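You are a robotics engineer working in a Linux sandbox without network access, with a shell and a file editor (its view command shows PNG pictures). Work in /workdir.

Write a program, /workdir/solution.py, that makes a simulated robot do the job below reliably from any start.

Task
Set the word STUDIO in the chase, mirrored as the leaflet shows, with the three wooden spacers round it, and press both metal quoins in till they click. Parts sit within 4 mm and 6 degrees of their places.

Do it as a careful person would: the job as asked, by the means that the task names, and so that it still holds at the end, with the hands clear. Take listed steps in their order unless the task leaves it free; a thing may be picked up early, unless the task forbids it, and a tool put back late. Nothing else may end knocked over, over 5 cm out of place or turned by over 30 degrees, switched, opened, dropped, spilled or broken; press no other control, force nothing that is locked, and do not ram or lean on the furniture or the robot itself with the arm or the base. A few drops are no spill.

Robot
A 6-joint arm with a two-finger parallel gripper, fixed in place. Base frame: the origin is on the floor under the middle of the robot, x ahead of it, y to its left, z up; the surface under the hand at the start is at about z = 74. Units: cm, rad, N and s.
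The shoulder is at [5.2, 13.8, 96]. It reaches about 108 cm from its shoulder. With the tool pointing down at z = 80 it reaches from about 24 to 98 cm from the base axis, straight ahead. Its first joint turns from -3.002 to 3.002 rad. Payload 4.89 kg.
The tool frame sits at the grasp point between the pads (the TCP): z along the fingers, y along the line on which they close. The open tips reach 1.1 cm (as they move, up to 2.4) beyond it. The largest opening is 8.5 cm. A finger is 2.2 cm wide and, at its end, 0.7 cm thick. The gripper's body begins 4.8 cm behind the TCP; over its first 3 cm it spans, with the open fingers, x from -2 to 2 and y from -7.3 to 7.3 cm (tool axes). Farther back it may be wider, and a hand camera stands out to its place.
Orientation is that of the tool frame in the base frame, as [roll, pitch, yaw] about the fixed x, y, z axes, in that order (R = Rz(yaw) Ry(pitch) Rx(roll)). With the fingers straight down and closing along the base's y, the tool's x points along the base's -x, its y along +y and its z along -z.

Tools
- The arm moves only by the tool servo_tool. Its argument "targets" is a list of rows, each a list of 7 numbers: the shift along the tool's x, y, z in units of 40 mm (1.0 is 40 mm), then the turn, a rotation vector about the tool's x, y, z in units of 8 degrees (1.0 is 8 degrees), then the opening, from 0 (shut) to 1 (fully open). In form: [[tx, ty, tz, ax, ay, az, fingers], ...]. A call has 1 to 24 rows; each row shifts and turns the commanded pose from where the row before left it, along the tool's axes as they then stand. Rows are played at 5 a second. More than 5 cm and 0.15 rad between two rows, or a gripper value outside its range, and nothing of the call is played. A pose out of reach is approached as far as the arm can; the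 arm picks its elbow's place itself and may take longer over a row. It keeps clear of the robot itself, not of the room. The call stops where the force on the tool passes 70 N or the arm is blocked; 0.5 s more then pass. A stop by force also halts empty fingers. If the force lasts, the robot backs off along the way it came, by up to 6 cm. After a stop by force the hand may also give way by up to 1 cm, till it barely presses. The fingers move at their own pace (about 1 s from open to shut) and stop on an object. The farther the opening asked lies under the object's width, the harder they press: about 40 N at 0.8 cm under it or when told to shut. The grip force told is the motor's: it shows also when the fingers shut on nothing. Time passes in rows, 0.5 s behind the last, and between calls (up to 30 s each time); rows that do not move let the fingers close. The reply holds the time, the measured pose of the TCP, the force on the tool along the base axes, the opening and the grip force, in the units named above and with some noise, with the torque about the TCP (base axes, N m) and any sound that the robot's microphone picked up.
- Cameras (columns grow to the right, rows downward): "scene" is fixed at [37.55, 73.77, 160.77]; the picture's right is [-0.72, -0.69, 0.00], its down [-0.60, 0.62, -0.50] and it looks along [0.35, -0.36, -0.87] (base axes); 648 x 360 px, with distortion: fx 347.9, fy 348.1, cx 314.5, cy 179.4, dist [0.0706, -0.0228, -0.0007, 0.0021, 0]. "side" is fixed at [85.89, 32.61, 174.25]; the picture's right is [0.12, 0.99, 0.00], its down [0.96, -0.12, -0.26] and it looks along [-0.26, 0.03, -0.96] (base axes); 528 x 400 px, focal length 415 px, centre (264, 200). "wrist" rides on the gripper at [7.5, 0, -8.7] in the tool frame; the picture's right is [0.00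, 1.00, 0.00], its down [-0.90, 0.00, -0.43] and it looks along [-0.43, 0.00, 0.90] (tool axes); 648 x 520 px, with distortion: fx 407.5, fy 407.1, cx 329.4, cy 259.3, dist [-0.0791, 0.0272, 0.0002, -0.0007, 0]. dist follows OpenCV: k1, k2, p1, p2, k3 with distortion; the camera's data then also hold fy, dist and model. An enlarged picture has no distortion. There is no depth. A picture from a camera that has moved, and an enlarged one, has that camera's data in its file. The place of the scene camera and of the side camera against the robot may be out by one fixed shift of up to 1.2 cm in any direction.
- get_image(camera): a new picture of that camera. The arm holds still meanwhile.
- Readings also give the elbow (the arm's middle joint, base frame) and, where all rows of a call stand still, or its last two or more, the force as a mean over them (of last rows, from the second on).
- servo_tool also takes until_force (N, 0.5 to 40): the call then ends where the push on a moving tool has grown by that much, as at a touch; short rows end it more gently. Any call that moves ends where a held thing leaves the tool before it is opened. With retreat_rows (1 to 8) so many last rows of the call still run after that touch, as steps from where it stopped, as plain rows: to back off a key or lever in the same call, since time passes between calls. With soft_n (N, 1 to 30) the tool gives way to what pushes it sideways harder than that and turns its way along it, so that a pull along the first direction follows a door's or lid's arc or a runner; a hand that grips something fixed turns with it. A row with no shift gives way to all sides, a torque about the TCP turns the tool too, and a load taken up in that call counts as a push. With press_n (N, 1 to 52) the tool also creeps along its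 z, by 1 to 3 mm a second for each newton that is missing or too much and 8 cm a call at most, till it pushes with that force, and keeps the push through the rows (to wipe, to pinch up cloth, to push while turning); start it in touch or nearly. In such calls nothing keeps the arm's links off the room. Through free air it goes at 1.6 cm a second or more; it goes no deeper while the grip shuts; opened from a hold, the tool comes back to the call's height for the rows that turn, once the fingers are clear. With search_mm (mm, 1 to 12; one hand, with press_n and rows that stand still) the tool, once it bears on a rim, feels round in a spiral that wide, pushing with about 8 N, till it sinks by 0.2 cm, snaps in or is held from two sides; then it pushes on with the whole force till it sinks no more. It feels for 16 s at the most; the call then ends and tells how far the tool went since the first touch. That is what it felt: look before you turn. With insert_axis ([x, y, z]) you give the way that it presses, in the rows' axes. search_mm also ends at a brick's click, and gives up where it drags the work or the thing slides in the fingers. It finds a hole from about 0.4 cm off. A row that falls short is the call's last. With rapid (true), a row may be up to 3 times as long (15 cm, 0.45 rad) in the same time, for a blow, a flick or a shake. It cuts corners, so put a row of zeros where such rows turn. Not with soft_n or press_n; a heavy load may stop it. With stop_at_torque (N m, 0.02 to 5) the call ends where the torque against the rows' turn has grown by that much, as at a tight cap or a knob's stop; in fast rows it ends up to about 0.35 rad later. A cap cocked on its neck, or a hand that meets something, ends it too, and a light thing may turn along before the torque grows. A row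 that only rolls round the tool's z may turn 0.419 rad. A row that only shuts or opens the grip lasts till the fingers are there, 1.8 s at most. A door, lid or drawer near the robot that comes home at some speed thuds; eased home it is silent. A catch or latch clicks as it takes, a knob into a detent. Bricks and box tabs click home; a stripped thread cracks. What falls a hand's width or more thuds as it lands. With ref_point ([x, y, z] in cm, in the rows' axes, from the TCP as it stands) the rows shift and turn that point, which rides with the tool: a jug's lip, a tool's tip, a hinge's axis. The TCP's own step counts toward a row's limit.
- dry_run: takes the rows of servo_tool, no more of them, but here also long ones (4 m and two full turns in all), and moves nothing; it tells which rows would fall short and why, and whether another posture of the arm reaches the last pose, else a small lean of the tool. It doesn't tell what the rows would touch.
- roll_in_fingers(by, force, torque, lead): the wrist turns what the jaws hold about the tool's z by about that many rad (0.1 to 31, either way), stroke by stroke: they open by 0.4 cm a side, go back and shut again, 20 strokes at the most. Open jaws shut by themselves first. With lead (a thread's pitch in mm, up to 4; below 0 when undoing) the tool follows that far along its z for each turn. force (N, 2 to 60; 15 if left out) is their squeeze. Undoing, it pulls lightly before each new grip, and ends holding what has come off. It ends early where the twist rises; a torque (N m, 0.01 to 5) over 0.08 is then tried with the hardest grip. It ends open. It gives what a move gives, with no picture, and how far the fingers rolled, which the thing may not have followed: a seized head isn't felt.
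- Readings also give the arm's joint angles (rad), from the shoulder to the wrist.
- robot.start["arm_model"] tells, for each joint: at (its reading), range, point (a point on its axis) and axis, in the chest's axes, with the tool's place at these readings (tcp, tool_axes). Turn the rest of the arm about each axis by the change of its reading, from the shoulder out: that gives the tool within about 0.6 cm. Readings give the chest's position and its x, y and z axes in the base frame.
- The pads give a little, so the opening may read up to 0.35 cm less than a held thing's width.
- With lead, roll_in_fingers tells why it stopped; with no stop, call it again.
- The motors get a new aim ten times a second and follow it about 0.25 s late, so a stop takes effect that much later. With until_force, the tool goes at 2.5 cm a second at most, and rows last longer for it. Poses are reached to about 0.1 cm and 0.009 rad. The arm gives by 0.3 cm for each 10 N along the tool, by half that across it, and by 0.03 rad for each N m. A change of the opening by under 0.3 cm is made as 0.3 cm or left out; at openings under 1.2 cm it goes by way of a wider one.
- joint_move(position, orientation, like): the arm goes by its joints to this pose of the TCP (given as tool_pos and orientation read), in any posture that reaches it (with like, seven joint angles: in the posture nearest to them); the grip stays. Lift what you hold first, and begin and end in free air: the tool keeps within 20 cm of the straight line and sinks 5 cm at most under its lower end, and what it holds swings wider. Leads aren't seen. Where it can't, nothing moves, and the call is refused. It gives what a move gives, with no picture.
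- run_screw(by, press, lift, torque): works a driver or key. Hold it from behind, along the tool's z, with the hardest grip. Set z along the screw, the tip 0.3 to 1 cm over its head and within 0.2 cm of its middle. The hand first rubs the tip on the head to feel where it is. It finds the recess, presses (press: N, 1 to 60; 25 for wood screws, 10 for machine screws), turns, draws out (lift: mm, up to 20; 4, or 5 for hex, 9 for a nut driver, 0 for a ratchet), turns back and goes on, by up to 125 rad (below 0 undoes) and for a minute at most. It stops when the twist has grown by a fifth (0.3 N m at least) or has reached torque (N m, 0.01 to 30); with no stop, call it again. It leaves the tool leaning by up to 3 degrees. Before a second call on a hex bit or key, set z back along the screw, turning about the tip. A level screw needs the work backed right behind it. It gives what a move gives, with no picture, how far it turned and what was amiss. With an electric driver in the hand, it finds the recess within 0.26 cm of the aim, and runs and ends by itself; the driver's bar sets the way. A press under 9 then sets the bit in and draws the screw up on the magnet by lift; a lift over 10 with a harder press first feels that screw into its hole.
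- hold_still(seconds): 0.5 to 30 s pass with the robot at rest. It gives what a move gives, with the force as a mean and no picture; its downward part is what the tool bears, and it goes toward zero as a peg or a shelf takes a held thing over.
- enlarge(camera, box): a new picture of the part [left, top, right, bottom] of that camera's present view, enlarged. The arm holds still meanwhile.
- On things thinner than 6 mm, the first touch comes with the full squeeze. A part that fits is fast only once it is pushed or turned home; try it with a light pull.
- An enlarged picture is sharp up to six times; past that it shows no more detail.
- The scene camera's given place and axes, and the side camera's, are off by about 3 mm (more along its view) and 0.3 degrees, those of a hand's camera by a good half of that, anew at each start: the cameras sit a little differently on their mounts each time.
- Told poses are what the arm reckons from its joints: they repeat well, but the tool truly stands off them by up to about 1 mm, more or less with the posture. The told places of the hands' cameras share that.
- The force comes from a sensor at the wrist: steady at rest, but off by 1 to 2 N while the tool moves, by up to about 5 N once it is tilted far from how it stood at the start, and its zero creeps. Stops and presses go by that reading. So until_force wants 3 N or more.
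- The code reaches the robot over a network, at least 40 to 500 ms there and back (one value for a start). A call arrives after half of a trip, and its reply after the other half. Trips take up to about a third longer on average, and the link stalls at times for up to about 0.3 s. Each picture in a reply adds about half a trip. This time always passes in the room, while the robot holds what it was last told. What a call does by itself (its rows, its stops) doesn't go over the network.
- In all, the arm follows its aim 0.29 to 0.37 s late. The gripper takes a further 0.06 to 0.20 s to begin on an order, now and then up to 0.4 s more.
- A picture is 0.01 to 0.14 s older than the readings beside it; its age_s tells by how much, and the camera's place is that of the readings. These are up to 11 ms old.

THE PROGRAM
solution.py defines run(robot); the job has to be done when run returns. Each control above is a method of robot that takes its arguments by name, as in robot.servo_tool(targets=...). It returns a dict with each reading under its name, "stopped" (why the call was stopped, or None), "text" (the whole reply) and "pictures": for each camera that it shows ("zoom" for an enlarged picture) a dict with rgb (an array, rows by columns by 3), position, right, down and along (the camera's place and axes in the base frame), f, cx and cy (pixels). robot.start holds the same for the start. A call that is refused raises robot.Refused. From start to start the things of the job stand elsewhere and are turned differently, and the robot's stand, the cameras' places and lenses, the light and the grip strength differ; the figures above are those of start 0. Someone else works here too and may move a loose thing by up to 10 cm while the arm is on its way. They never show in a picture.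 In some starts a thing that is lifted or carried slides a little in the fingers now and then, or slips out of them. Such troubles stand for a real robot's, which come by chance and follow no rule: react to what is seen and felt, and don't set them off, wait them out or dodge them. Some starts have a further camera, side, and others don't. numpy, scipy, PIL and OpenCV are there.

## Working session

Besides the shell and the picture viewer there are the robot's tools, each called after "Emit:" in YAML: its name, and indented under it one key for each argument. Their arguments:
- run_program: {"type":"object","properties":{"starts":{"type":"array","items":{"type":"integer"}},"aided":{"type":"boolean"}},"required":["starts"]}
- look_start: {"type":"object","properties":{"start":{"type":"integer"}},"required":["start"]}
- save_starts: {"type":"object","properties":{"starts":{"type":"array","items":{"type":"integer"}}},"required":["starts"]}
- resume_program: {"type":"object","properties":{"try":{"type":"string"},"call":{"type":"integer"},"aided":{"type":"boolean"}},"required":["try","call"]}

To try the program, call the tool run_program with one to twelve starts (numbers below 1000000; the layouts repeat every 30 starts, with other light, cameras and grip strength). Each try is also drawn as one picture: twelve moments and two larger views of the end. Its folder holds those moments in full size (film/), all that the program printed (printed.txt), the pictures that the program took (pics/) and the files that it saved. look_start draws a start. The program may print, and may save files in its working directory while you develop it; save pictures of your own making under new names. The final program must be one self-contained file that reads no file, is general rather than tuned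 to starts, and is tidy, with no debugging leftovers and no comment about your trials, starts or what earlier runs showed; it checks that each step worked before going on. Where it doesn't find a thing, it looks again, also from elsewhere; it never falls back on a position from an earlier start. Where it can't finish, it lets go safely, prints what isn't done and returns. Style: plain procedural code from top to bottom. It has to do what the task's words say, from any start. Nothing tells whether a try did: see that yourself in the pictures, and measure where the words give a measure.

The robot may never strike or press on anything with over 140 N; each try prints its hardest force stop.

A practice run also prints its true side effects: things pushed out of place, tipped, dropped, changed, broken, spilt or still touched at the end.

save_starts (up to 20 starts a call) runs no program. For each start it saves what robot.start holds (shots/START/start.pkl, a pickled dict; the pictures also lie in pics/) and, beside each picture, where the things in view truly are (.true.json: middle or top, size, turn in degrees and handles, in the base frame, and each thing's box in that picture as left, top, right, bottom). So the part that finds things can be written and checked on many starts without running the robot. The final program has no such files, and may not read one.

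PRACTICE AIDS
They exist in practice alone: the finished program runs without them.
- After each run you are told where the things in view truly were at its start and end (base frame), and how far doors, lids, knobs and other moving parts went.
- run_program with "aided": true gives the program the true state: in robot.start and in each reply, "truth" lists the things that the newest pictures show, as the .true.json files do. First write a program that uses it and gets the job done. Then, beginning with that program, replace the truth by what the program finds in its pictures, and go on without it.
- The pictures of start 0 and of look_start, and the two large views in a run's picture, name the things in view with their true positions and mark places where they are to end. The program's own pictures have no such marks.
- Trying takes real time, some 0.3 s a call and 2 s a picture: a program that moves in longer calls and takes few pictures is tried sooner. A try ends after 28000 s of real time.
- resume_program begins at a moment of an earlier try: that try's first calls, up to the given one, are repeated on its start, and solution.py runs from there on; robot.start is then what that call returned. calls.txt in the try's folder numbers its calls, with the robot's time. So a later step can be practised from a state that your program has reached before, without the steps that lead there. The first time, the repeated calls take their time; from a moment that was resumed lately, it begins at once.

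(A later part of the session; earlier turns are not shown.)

Emit:
run_program:
  starts: [300,301,302,303,304,305,306,307,308,309,322,323]

```text
start 300: the program ran to its end; ended at 962 s after 541 calls; force stops 0; side effects: none; picture: runs/032_start300/film.png
truly, at the start (base frame, cm): wide furniture bar middle [83.1, 22.9, 74.9], turned -91.0 degrees; narrow furniture bar middle [51.4, 45.1, 74.9], turned 87.0 degrees; short furniture block middle [89.0, 56.9, 74.9], turned -50.0 degrees; letter o block middle [67.1, -2.7, 75.2], turned 97.0 degrees; letter i block middle [73.9, 13.6, 75.2], turned -37.0 degrees; letter d block middle [81.9, 4.8, 75.2], turned 151.0 degrees; letter u block middle [57.6, 55.4, 75.2], turned 162.0 degrees; letter t block middle [82.4, 47.5, 75.2], turned 166.0 degrees; letter s block middle [74.6, 63.1, 75.2], turned -158.0 degrees; short spring quoin middle [52.7, 25.6, 74.8], turned -174.0 degrees; long spring quoin middle [64.4, 12.8, 74.8], turned 177.0 degrees
truly, at the end (base frame, cm): wide furniture bar middle [71.5, 35.0, 75.7], turned -90.0 degrees; narrow furniture bar middle [64.3, 35.0, 75.7], turned 90.0 degrees; short furniture block middle [67.7, 44.1, 75.7], turned -90.0 degrees; letter o block middle [67.7, 41.0, 76.0], turned 90.0 degrees; letter i block middle [67.7, 38.5, 76.0], turned -90.0 degrees; letter d block middle [67.7, 36.1, 76.0], turned -90.0 degrees; letter u block middle [67.7, 32.8, 76.0], turned -90.0 degrees; letter t block middle [67.7, 29.6, 76.0], turned -90.0 degrees; letter s block middle [67.7, 26.5, 76.0], turned -90.0 degrees; short spring quoin middle [67.6, 23.8, 75.9], turned 90.0 degrees; long spring quoin middle [62.4, 35.0, 75.9], turned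 -90.0 degrees; letter n block middle [68.0, 65.0, 75.2], turned -88.0 degrees; letter l block middle [58.5, 2.5, 75.2], turned -92.0 degrees; leaflet middle [103.3, 29.8, 87.3], turned -94.0 degrees
STUDIO is set and both quoins are pressed in.

start 301: the program ran to its end; ended at 854 s after 461 calls; force stops 0; side effects: none; picture: runs/032_start301/film.png
truly, at the start (base frame, cm): wide furniture bar middle [78.5, 22.5, 74.9], turned 99.0 degrees; narrow furniture bar middle [48.0, 7.8, 74.9], turned 68.0 degrees; short furniture block middle [60.6, 38.2, 74.9], turned 95.0 degrees; letter o block middle [55.0, -19.0, 75.2], turned -37.0 degrees; letter i block middle [68.3, -1.7, 75.2], turned -172.0 degrees; letter d block middle [83.5, 1.8, 75.2], turned -158.0 degrees; letter u block middle [47.2, 48.2, 75.2], turned -101.0 degrees; letter t block middle [71.0, 49.0, 75.2], turned 98.0 degrees; letter s block middle [54.6, 44.4, 75.2], turned -70.0 degrees; short spring quoin middle [57.5, -6.7, 74.8], turned -123.0 degrees; long spring quoin middle [74.9, -19.4, 74.8], turned 29.0 degrees; letter l block middle [53.5, -12.5, 75.2], turned -92.0 degrees
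truly, at the end (base frame, cm): wide furniture bar middle [66.5, 20.0, 75.7], turned 90.0 degrees; narrow furniture bar middle [59.2, 20.0, 75.7], turned 90.0 degrees; short furniture block middle [62.7, 29.1, 75.7], turned 90.0 degrees; letter o block middle [62.7, 26.0, 76.0], turned 90.0 degrees; letter i block middle [62.7, 23.5, 76.0], turned -90.0 degrees; letter d block middle [62.7, 21.1, 76.0], turned -90.0 degrees; letter u block middle [62.7, 17.8, 76.0], turned -90.0 degrees; letter t block middle [62.7, 14.6, 76.0], turned -90.0 degrees; letter s block middle [62.7, 11.5, 76.0], turned -90.0 degrees; short spring quoin middle [62.6, 8.8, 75.9], turned -90.0 degrees; long spring quoin middle [57.4, 20.0, 75.9], turned 90.0 degrees; letter n block middle [63.0, 50.0, 75.2], turned -88.0 degrees; leaflet middle [95.1, 28.0, 87.3], turned -93.0 degrees; letter l block middle [53.5, -12.5, 75.2], turned -92.0 degrees
wide bar: it is no longer where it was
STUDIO is set and both quoins are pressed in.

start 302: the program ran to its end; ended at 833 s after 479 calls; force stops 0; side effects: none; picture: runs/032_start302/film.png
truly, at the start (base frame, cm): wide furniture bar middle [83.7, 33.3, 74.9], turned -79.0 degrees; narrow furniture bar middle [52.3, 34.0, 74.9], turned 92.0 degrees; short furniture block middle [53.8, 66.1, 74.9], turned -100.0 degrees; letter o block middle [61.3, 11.2, 75.2], turned -110.0 degrees; letter i block middle [83.1, 14.1, 75.2], turned 41.0 degrees; letter d block middle [59.9, -9.7, 75.2], turned 157.0 degrees; letter u block middle [60.5, 61.2, 75.2], turned -174.0 degrees; letter t block middle [50.7, 55.8, 75.2], turned -69.0 degrees; letter s block middle [86.4, 65.2, 75.2], turned 61.0 degrees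; short spring quoin middle [85.5, -6.2, 74.8], turned 102.0 degrees; long spring quoin middle [84.5, 4.5, 74.8], turned -1.0 degrees; letter l block middle [58.5, 2.5, 75.2], turned -92.0 degrees
truly, at the end (base frame, cm): wide furniture bar middle [71.4, 35.1, 75.7], turned -90.0 degrees; narrow furniture bar middle [64.3, 35.0, 75.7], turned 90.0 degrees; short furniture block middle [67.6, 44.1, 75.7], turned -90.0 degrees; letter o block middle [67.6, 41.0, 76.0], turned -90.0 degrees; letter i block middle [67.6, 38.5, 76.0], turned 90.0 degrees; letter d block middle [67.6, 36.1, 76.0], turned -90.0 degrees; letter u block middle [67.6, 32.8, 76.0], turned -90.0 degrees; letter t block middle [67.6, 29.6, 76.0], turned -90.0 degrees; letter s block middle [67.6, 26.5, 76.0], turned -90.0 degrees; short spring quoin middle [67.6, 23.9, 75.9], turned 90.0 degrees; long spring quoin middle [62.4, 35.0, 75.9], turned 90.0 degrees; letter n block middle [68.0, 65.0, 75.2], turned -88.0 degrees; leaflet middle [100.7, 23.8, 87.3], turned -89.0 degrees; letter l block middle [58.5, 2.5, 75.2], turned -92.0 degrees
S: stopped in row 6: the held thing left the tool; the commanded pose is now the measured one
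STUDIO is set and both quoins are pressed in.

start 303: the program ran to its end; ended at 869 s after 476 calls; force stops 0; side effects: none; picture: runs/032_start303/film.png
truly, at the start (base frame, cm): wide furniture bar middle [81.9, 6.4, 74.9], turned -123.0 degrees; narrow furniture bar middle [60.7, 33.0, 74.9], turned -89.0 degrees; short furniture block middle [85.2, 34.6, 74.9], turned -149.0 degrees; letter o block middle [75.4, -12.1, 75.2], turned 112.0 degrees; letter i block middle [92.1, -8.6, 75.2], turned 146.0 degrees; letter d block middle [65.7, -0.6, 75.2], turned 56.0 degrees; letter u block middle [85.3, 45.7, 75.2], turned -19.0 degrees; letter t block middle [81.0, 59.2, 75.2], turned -68.0 degrees; letter s block middle [63.2, 59.4, 75.2], turned -155.0 degrees; short spring quoin middle [56.0, -6.9, 74.8], turned 84.0 degrees; long spring quoin middle [57.4, 13.0, 74.8], turned -159.0 degrees
truly, at the end (base frame, cm): wide furniture bar middle [76.5, 25.0, 75.7], turned -90.0 degrees; narrow furniture bar middle [69.2, 25.0, 75.7], turned -90.0 degrees; short furniture block middle [72.7, 34.1, 75.7], turned -90.0 degrees; letter o block middle [72.7, 31.0, 76.0], turned 90.0 degrees; letter i block middle [72.7, 28.5, 76.0], turned 90.0 degrees; letter d block middle [72.7, 26.1, 76.0], turned -90.0 degrees; letter u block middle [72.7, 22.8, 76.0], turned -90.0 degrees; letter t block middle [72.7, 19.6, 76.0], turned -90.0 degrees; letter s block middle [72.7, 16.4, 76.0], turned -90.0 degrees; short spring quoin middle [72.6, 13.8, 75.9], turned -90.0 degrees; long spring quoin middle [67.4, 25.0, 75.9], turned 90.0 degrees; letter n block middle [73.0, 55.0, 75.2], turned -88.0 degrees; leaflet middle [107.1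, 31.7, 87.3], turned -89.0 degrees; letter l block middle [63.5, -7.5, 75.2], turned -92.0 degrees
STUDIO is set and both quoins are pressed in.

start 304: the program ran to its end; ended at 768 s after 459 calls; force stops 0; side effects: none; picture: runs/032_start304/film.png
truly, at the start (base frame, cm): wide furniture bar middle [85.9, 33.8, 74.9], turned -91.0 degrees; narrow furniture bar middle [51.0, 33.9, 74.9], turned -90.0 degrees; short furniture block middle [80.1, 44.9, 74.9], turned 53.0 degrees; letter o block middle [69.6, 8.5, 75.2], turned 95.0 degrees; letter i block middle [70.1, -9.1, 75.2], turned -172.0 degrees; letter d block middle [50.5, 12.7, 75.2], turned 157.0 degrees; letter u block middle [82.1, 60.4, 75.2], turned 14.0 degrees; letter t block middle [60.8, 49.6, 75.2], turned -29.0 degrees; letter s block middle [74.2, 54.6, 75.2], turned 170.0 degrees; short spring quoin middle [53.5, 2.7, 74.8], turned -113.0 degrees; long spring quoin middle [81.9, 9.1, 74.8], turned -118.0 degrees
truly, at the end (base frame, cm): wide furniture bar middle [71.4, 30.0, 75.7], turned -90.0 degrees; narrow furniture bar middle [64.2, 30.0, 75.7], turned -90.0 degrees; short furniture block middle [67.6, 39.1, 75.7], turned 90.0 degrees; letter o block middle [67.6, 36.0, 76.0], turned 90.0 degrees; letter i block middle [67.6, 33.5, 76.0], turned -90.0 degrees; letter d block middle [67.6, 31.1, 76.0], turned -90.0 degrees; letter u block middle [67.6, 27.8, 76.0], turned -90.0 degrees; letter t block middle [67.7, 24.6, 76.0], turned -90.0 degrees; letter s block middle [67.7, 21.4, 76.0], turned -90.0 degrees; short spring quoin middle [67.6, 18.9, 75.9], turned 90.0 degrees; long spring quoin middle [62.4, 30.0, 75.9], turned -90.0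 degrees; letter n block middle [68.0, 60.0, 75.2], turned -88.0 degrees; letter l block middle [58.5, -2.5, 75.2], turned -92.0 degrees; leaflet middle [102.1, 37.8, 87.3], turned -89.0 degrees
STUDIO is set and both quoins are pressed in.

start 305: the program ran to its end; ended at 796 s after 458 calls; force stops 0; side effects: none; picture: runs/032_start305/film.png
truly, at the start (base frame, cm): wide furniture bar middle [82.5, 22.3, 74.9], turned 77.0 degrees; narrow furniture bar middle [59.7, 13.0, 74.9], turned -4.0 degrees; short furniture block middle [57.9, 60.0, 74.9], turned 132.0 degrees; letter o block middle [71.1, 4.6, 75.2], turned -9.0 degrees; letter i block middle [64.1, 3.2, 75.2], turned -1.0 degrees; letter d block middle [82.6, 2.5, 75.2], turned -114.0 degrees; letter u block middle [77.0, 52.2, 75.2], turned -56.0 degrees; letter t block middle [62.8, 52.4, 75.2], turned -10.0 degrees; letter s block middle [51.3, 37.9, 75.2], turned 63.0 degrees; short spring quoin middle [88.5, -4.3, 74.8], turned -18.0 degrees; long spring quoin middle [69.5, -3.0, 74.8], turned -7.0 degrees; letter l block middle [58.5, -2.5, 75.2], turned -92.0 degrees
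truly, at the end (base frame, cm): wide furniture bar middle [71.5, 30.0, 75.7], turned 90.0 degrees; narrow furniture bar middle [64.2, 30.0, 75.7], turned 90.0 degrees; short furniture block middle [67.7, 39.1, 75.7], turned 90.0 degrees; letter o block middle [67.7, 36.0, 76.0], turned 90.0 degrees; letter i block middle [67.7, 33.5, 76.0], turned 90.0 degrees; letter d block middle [67.7, 31.1, 76.0], turned -90.0 degrees; letter u block middle [67.7, 27.8, 76.0], turned -90.0 degrees; letter t block middle [67.7, 24.6, 76.0], turned -90.0 degrees; letter s block middle [67.7, 21.5, 76.0], turned -90.0 degrees; short spring quoin middle [67.6, 18.8, 75.9], turned -90.0 degrees; long spring quoin middle [62.4, 30.0, 75.9], turned 90.0 degrees; letter n block middle [68.0, 60.0, 75.2], turned -88.0 degrees; letter l block middle [58.5, -2.5, 75.2], turned -92.0 degrees; leaflet middle [102.5, 22.2, 87.3], turned -92.0 degrees
O: it slipped out of the fingers
STUDIO is set and both quoins are pressed in.

start 306: the program ran to its end; ended at 816 s after 450 calls; force stops 0; side effects: none; picture: runs/032_start306/film.png
truly, at the start (base frame, cm): wide furniture bar middle [66.2, 15.3, 74.9], turned 103.0 degrees; narrow furniture bar middle [37.9, 25.5, 74.9], turned 97.0 degrees; short furniture block middle [65.9, 36.5, 74.9], turned -162.0 degrees; letter o block middle [66.9, -2.2, 75.2], turned 91.0 degrees; letter i block middle [39.6, 7.4, 75.2], turned -62.0 degrees; letter d block middle [47.6, -13.0, 75.2], turned 125.0 degrees; letter u block middle [37.6, 43.1, 75.2], turned -87.0 degrees; letter t block middle [39.2, 63.5, 75.2], turned 68.0 degrees; letter s block middle [44.6, 50.9, 75.2], turned 102.0 degrees; short spring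 quoin middle [79.3, -0.2, 74.8], turned 33.0 degrees; long spring quoin middle [67.0, -12.1, 74.8], turned -175.0 degrees; letter l block middle [43.5, -2.5, 75.2], turned -92.0 degrees
truly, at the end (base frame, cm): wide furniture bar middle [56.4, 30.0, 75.7], turned 90.0 degrees; narrow furniture bar middle [49.2, 30.0, 75.7], turned 90.0 degrees; short furniture block middle [52.6, 39.1, 75.7], turned -90.0 degrees; letter o block middle [52.6, 36.0, 76.0], turned 90.0 degrees; letter i block middle [52.6, 33.5, 76.0], turned -90.0 degrees; letter d block middle [52.6, 31.1, 76.0], turned -90.0 degrees; letter u block middle [52.6, 27.8, 76.0], turned -90.0 degrees; letter t block middle [52.6, 24.6, 76.0], turned -90.0 degrees; letter s block middle [52.6, 21.5, 76.0], turned -90.0 degrees; short spring quoin middle [52.6, 18.9, 75.9], turned -90.0 degrees; long spring quoin middle [47.4, 30.0, 75.9], turned -90.0 degrees; leaflet middle [86.0, 28.8, 87.3], turned -91.0 degrees; letter n block middle [53.0, 60.0, 75.2], turned -88.0 degrees; letter l block middle [43.5, -2.5, 75.2], turned -92.0 degrees
I: it is no longer where it was
STUDIO is set and both quoins are pressed in.

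start 307: the program ran to its end; ended at 1059 s after 535 calls; force stops 0; side effects: none; picture: runs/032_start307/film.png
truly, at the start (base frame, cm): wide furniture bar middle [90.3, 21.8, 74.9], turned -106.0 degrees; narrow furniture bar middle [57.6, 23.6, 74.9], turned 88.0 degrees; short furniture block middle [58.4, 40.1, 74.9], turned 156.0 degrees; letter o block middle [75.9, -3.9, 75.2], turned -84.0 degrees; letter i block middle [102.6, -1.1, 75.2], turned 83.0 degrees; letter d block middle [78.9, 6.7, 75.2], turned 121.0 degrees; letter u block middle [63.4, 55.5, 75.2], turned 117.0 degrees; letter t block middle [66.7, 68.5, 75.2], turned -20.0 degrees; letter s block middle [56.1, 49.6, 75.2], turned -153.0 degrees; short spring quoin middle [58.5, 9.1, 74.8], turned 36.0 degrees; long spring quoin middle [91.8, 1.2, 74.8], turned 111.0 degrees
truly, at the end (base frame, cm): wide furniture bar middle [76.4, 30.1, 75.7], turned -90.0 degrees; narrow furniture bar middle [69.3, 30.0, 75.7], turned 90.0 degrees; short furniture block middle [72.6, 39.1, 75.7], turned 90.0 degrees; letter o block middle [72.6, 36.0, 76.0], turned -90.0 degrees; letter i block middle [72.6, 33.5, 76.0], turned 90.0 degrees; letter d block middle [72.6, 31.1, 76.0], turned -90.0 degrees; letter u block middle [72.6, 27.8, 76.0], turned -90.0 degrees; letter t block middle [72.7, 24.6, 76.0], turned -90.0 degrees; letter s block middle [72.7, 21.5, 76.0], turned -90.0 degrees; short spring quoin middle [72.6, 18.9, 75.9], turned 90.0 degrees; long spring quoin middle [67.4, 30.0, 75.9], turned -90.0 degrees; letter n block middle [73.0, 60.0, 75.2], turned -88.0 degrees; leaflet middle [107.2, 31.3, 87.3], turned -90.0 degrees; letter l block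 middle [63.5, -2.5, 75.2], turned -92.0 degrees
STUDIO is set and both quoins are pressed in.

start 308: the program ran to its end; ended at 810 s after 430 calls; force stops 0; side effects: none; picture: runs/032_start308/film.png
truly, at the start (base frame, cm): wide furniture bar middle [68.0, 30.7, 74.9], turned -93.0 degrees; narrow furniture bar middle [43.2, 13.5, 74.9], turned 77.0 degrees; short furniture block middle [73.7, 47.4, 74.9], turned 123.0 degrees; letter o block middle [45.8, -3.2, 75.2], turned 112.0 degrees; letter i block middle [74.3, -20.4, 75.2], turned -81.0 degrees; letter d block middle [65.2, -9.4, 75.2], turned -24.0 degrees; letter u block middle [54.8, 42.6, 75.2], turned -166.0 degrees; letter t block middle [48.0, 61.7, 75.2], turned 161.0 degrees; letter s block middle [61.9, 39.5, 75.2], turned -165.0 degrees; short spring quoin middle [70.2, -2.3, 74.8], turned 88.0 degrees; long spring quoin middle [54.0, -5.4, 74.8], turned 26.0 degrees; letter l block middle [48.5, -12.5, 75.2], turned -92.0 degrees; leaflet middle [90.9, 11.3, 87.3], turned -87.0 degrees
truly, at the end (base frame, cm): wide furniture bar middle [61.4, 20.0, 75.7], turned -90.0 degrees; narrow furniture bar middle [54.2, 20.0, 75.7], turned 90.0 degrees; short furniture block middle [57.6, 29.1, 75.7], turned 90.0 degrees; letter o block middle [57.6, 26.0, 76.0], turned 90.0 degrees; letter i block middle [57.7, 23.5, 76.0], turned -90.0 degrees; letter d block middle [57.7, 21.1, 76.0], turned -90.0 degrees; letter u block middle [57.7, 17.8, 76.0], turned -90.0 degrees; letter t block middle [57.7, 14.6, 76.0], turned -90.0 degrees; letter s block middle [57.7, 11.5, 76.0], turned -90.0 degrees; short spring quoin middle [57.6, 8.9, 75.9], turned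 90.0 degrees; long spring quoin middle [52.4, 20.0, 75.9], turned -90.0 degrees; letter n block middle [58.0, 50.0, 75.2], turned -88.0 degrees; leaflet middle [90.9, 11.3, 87.3], turned -87.0 degrees; letter l block middle [48.5, -12.5, 75.2], turned -92.0 degrees
STUDIO is set and both quoins are pressed in.

start 309: the program ran to its end; ended at 828 s after 470 calls; force stops 0; side effects: none; picture: runs/032_start309/film.png
truly, at the start (base frame, cm): wide furniture bar middle [83.5, 23.7, 74.9], turned -81.0 degrees; narrow furniture bar middle [52.9, 19.5, 74.9], turned 104.0 degrees; short furniture block middle [73.9, 61.5, 74.9], turned 152.0 degrees; letter o block middle [69.1, 1.4, 75.2], turned -120.0 degrees; letter i block middle [67.9, -13.9, 75.2], turned -100.0 degrees; letter d block middle [72.2, -7.1, 75.2], turned 86.0 degrees; letter u block middle [77.2, 52.0, 75.2], turned -6.0 degrees; letter t block middle [82.1, 41.5, 75.2], turned -150.0 degrees; letter s block middle [58.3, 59.3, 75.2], turned 15.0 degrees; short spring quoin middle [80.0, -5.4, 74.8], turned -139.0 degrees; long spring quoin middle [91.0, -4.5, 74.8], turned 68.0 degrees
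truly, at the end (base frame, cm): wide furniture bar middle [71.4, 25.0, 75.7], turned -90.0 degrees; narrow furniture bar middle [64.2, 25.0, 75.7], turned 90.0 degrees; short furniture block middle [67.6, 34.1, 75.7], turned 90.0 degrees; letter o block middle [67.6, 31.0, 76.0], turned -90.0 degrees; letter i block middle [67.6, 28.5, 76.0], turned -90.0 degrees; letter d block middle [67.6, 26.1, 76.0], turned -90.0 degrees; letter u block middle [67.7, 22.8, 76.0], turned -90.0 degrees; letter t block middle [67.7, 19.6, 76.0], turned -90.0 degrees; letter s block middle [67.7, 16.5, 76.0], turned -90.0 degrees; short spring quoin middle [67.6, 13.9, 75.9], turned -90.0 degrees; long spring quoin middle [62.4, 25.0, 75.9], turned 90.0 degrees; letter n block middle [68.0, 55.0, 75.2], turned -88.0 degrees; leaflet middle [101.2, 25.9, 87.3], turned -84.0 degrees; letter l block middle [58.5, -7.5, 75.2], turned -92.0 degrees
STUDIO is set and both quoins are pressed in.

start 322: the program ran to its end; ended at 828 s after 444 calls; force stops 0; side effects: none; picture: runs/032_start322/film.png
truly, at the start (base frame, cm): wide furniture bar middle [78.9, 23.5, 74.9], turned 64.0 degrees; narrow furniture bar middle [47.9, 34.0, 74.9], turned -89.0 degrees; short furniture block middle [61.4, 67.2, 74.9], turned -28.0 degrees; letter o block middle [62.1, -3.3, 75.2], turned 112.0 degrees; letter i block middle [71.9, -1.6, 75.2], turned 75.0 degrees; letter d block middle [56.0, -18.9, 75.2], turned -47.0 degrees; letter u block middle [54.2, 55.4, 75.2], turned -139.0 degrees; letter t block middle [68.6, 44.7, 75.2], turned -136.0 degrees; letter s block middle [76.2, 41.4, 75.2], turned -151.0 degrees; short spring quoin middle [69.6,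 6.0, 74.8], turned -109.0 degrees; long spring quoin middle [80.4, -4.3, 74.8], turned 154.0 degrees; letter l block middle [53.5, -7.5, 75.2], turned -92.0 degrees
truly, at the end (base frame, cm): wide furniture bar middle [66.4, 25.0, 75.7], turned 90.0 degrees; narrow furniture bar middle [59.2, 25.0, 75.7], turned -90.0 degrees; short furniture block middle [62.6, 34.1, 75.7], turned -90.0 degrees; letter o block middle [62.6, 31.0, 76.0], turned 90.0 degrees; letter i block middle [62.6, 28.5, 76.0], turned 90.0 degrees; letter d block middle [62.6, 26.1, 76.0], turned -90.0 degrees; letter u block middle [62.7, 22.8, 76.0], turned -90.0 degrees; letter t block middle [62.7, 19.6, 76.0], turned -90.0 degrees; letter s block middle [62.7, 16.5, 76.0], turned -90.0 degrees; short spring quoin middle [62.6, 13.9, 75.9], turned -90.0 degrees; long spring quoin middle [57.4, 25.0, 75.9], turned 90.0 degrees; letter n block middle [63.0, 55.0, 75.2], turned -88.0 degrees; leaflet middle [98.1, 25.2, 87.3], turned -91.0 degrees; letter l block middle [53.5, -7.5, 75.2], turned -92.0 degrees
narrow bar: it is no longer where it was
STUDIO is set and both quoins are pressed in.

start 323: the program ran to its end; ended at 1014 s after 497 calls; force stops 0; side effects: none; picture: runs/032_start323/film.png
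truly, at the start (base frame, cm): wide furniture bar middle [54.0, 21.6, 74.9], turned -175.0 degrees; narrow furniture bar middle [58.2, 55.7, 74.9], turned -180.0 degrees; short furniture block middle [62.2, 80.3, 74.9], turned -134.0 degrees; letter o block middle [62.0, 13.0, 75.2], turned -24.0 degrees; letter i block middle [42.8, 29.1, 75.2], turned 88.0 degrees; letter d block middle [78.1, 8.8, 75.2], turned -81.0 degrees; letter u block middle [68.6, 63.1, 75.2], turned 52.0 degrees; letter t block middle [55.2, 64.1, 75.2], turned -76.0 degrees; letter s block middle [45.1, 65.4, 75.2], turned 68.0 degrees; short spring quoin middle [64.7, 5.6, 74.8], turned -136.0 degrees; long spring quoin middle [49.6, -1.0, 74.8], turned 143.0 degrees; letter l block middle [48.5, 7.5, 75.2], turned -92.0 degrees
truly, at the end (base frame, cm): wide furniture bar middle [61.5, 40.0, 75.7], turned -90.0 degrees; narrow furniture bar middle [54.2, 40.0, 75.7], turned 90.0 degrees; short furniture block middle [57.7, 49.1, 75.7], turned -90.0 degrees; letter o block middle [57.7, 46.0, 76.0], turned 90.0 degrees; letter i block middle [57.7, 43.5, 76.0], turned 90.0 degrees; letter d block middle [57.7, 41.1, 76.0], turned -90.0 degrees; letter u block middle [57.7, 37.8, 76.0], turned -90.0 degrees; letter t block middle [57.7, 34.6, 76.0], turned -90.0 degrees; letter s block middle [57.7, 31.5, 76.0], turned -90.0 degrees; short spring quoin middle [57.6, 28.8, 75.9], turned -90.0 degrees; long spring quoin middle [52.5, 40.0, 75.9], turned -90.0 degrees; leaflet middle [81.6, 36.6, 87.3], turned -87.0 degrees; letter n block middle [58.0, 70.0, 75.2], turned -88.0 degrees; letter l block middle [48.5, 7.5, 75.2], turned -92.0 degrees
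I: stopped in row 1: the held thing left the tool; the commanded pose is now the measured one
STUDIO is set and both quoins are pressed in.
```

```bash
cd /workdir && md5sum solution.py && wc -l solution.py && python3 -m py_compile solution.py && echo compiled && grep -nE "open\(|imwrite|imread|pickle|truth|np\.(load|save)" solution.py; ls -d runs/032* ; ls runs/032_start302* 2>/dev/null
```

```text
c48c1bb750bc98c4c694894f7c2755a8  solution.py
1488 solution.py
compiled
runs/032_start300
runs/032_start301
runs/032_start302
runs/032_start303
runs/032_start304
runs/032_start305
runs/032_start306
runs/032_start307
runs/032_start308
runs/032_start309
runs/032_start322
runs/032_start323
calls.txt
film
film.png
pics
printed.txt
solution.py
```

```bash
cd /workdir && for d in runs/032*; do echo "== $d"; cat $d/printed.txt | tail -8; done
```

```text
== runs/032_start300
STUDIO is set and both quoins are pressed in.
== runs/032_start301
wide bar: it is no longer where it was
STUDIO is set and both quoins are pressed in.
== runs/032_start302
S: stopped in row 6: the held thing left the tool; the commanded pose is now the measured one
STUDIO is set and both quoins are pressed in.
== runs/032_start303
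STUDIO is set and both quoins are pressed in.
== runs/032_start304
STUDIO is set and both quoins are pressed in.
== runs/032_start305
O: it slipped out of the fingers
STUDIO is set and both quoins are pressed in.
== runs/032_start306
I: it is no longer where it was
STUDIO is set and both quoins are pressed in.
== runs/032_start307
STUDIO is set and both quoins are pressed in.
== runs/032_start308
STUDIO is set and both quoins are pressed in.
== runs/032_start309
STUDIO is set and both quoins are pressed in.
== runs/032_start322
narrow bar: it is no longer where it was
STUDIO is set and both quoins are pressed in.
== runs/032_start323
I: stopped in row 1: the held thing left the tool; the commanded pose is now the measured one
STUDIO is set and both quoins are pressed in.
```

View /workdir/runs/032_start302/film.png

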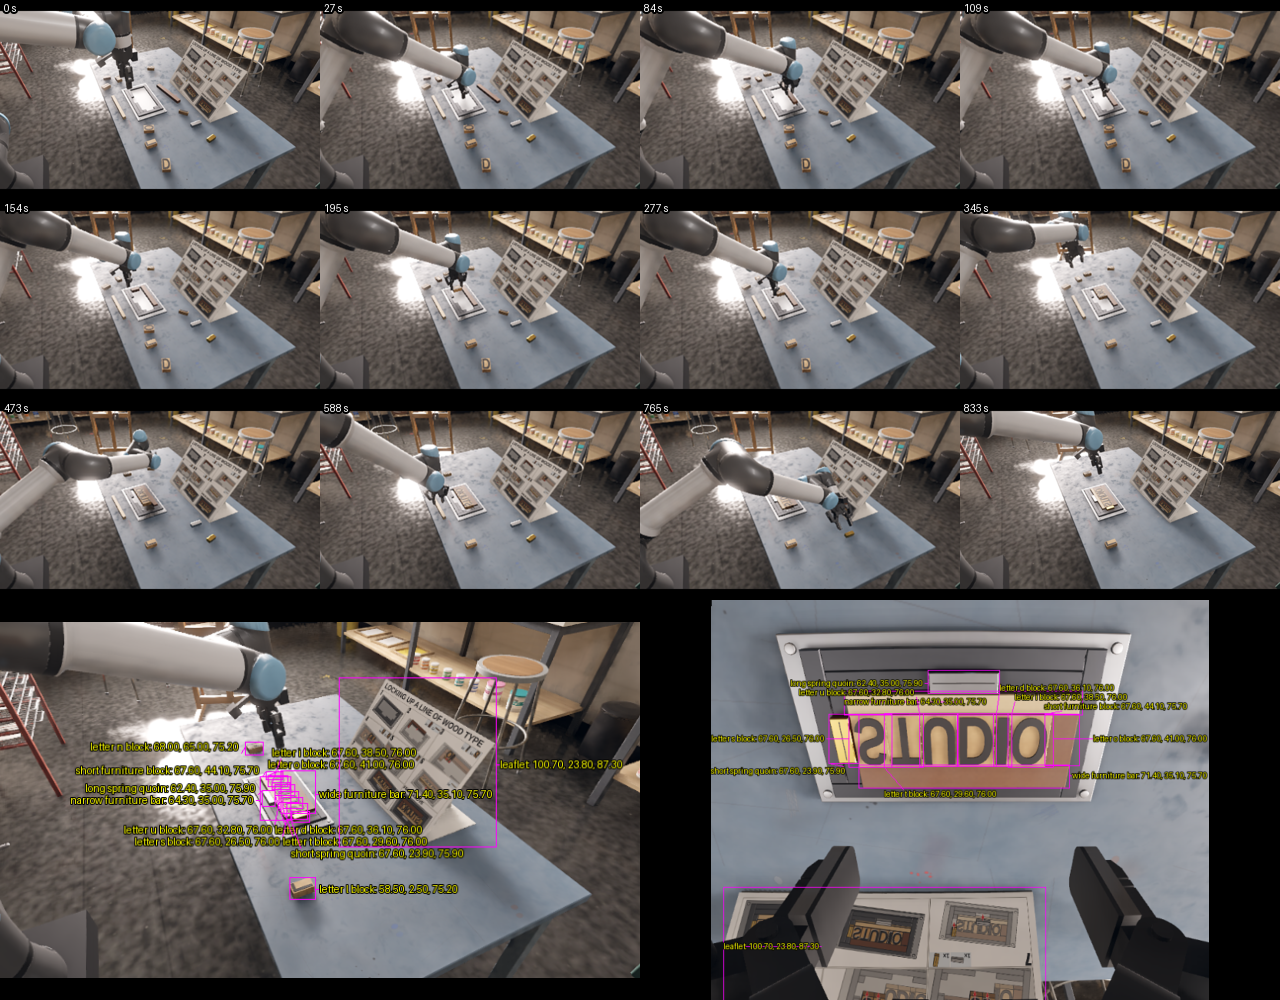

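View /workdir/runs/032_start323/film.png

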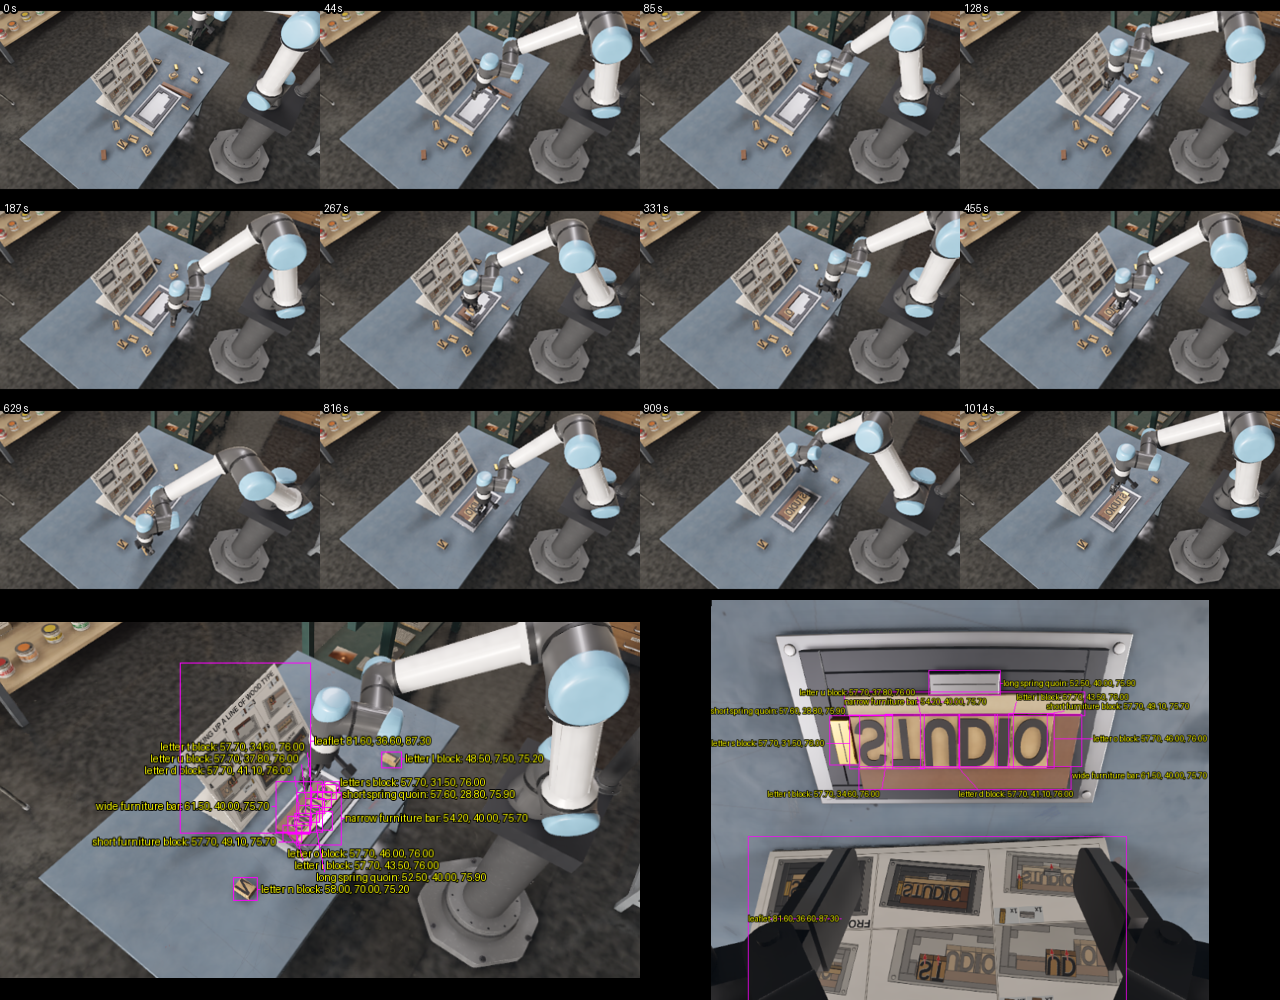

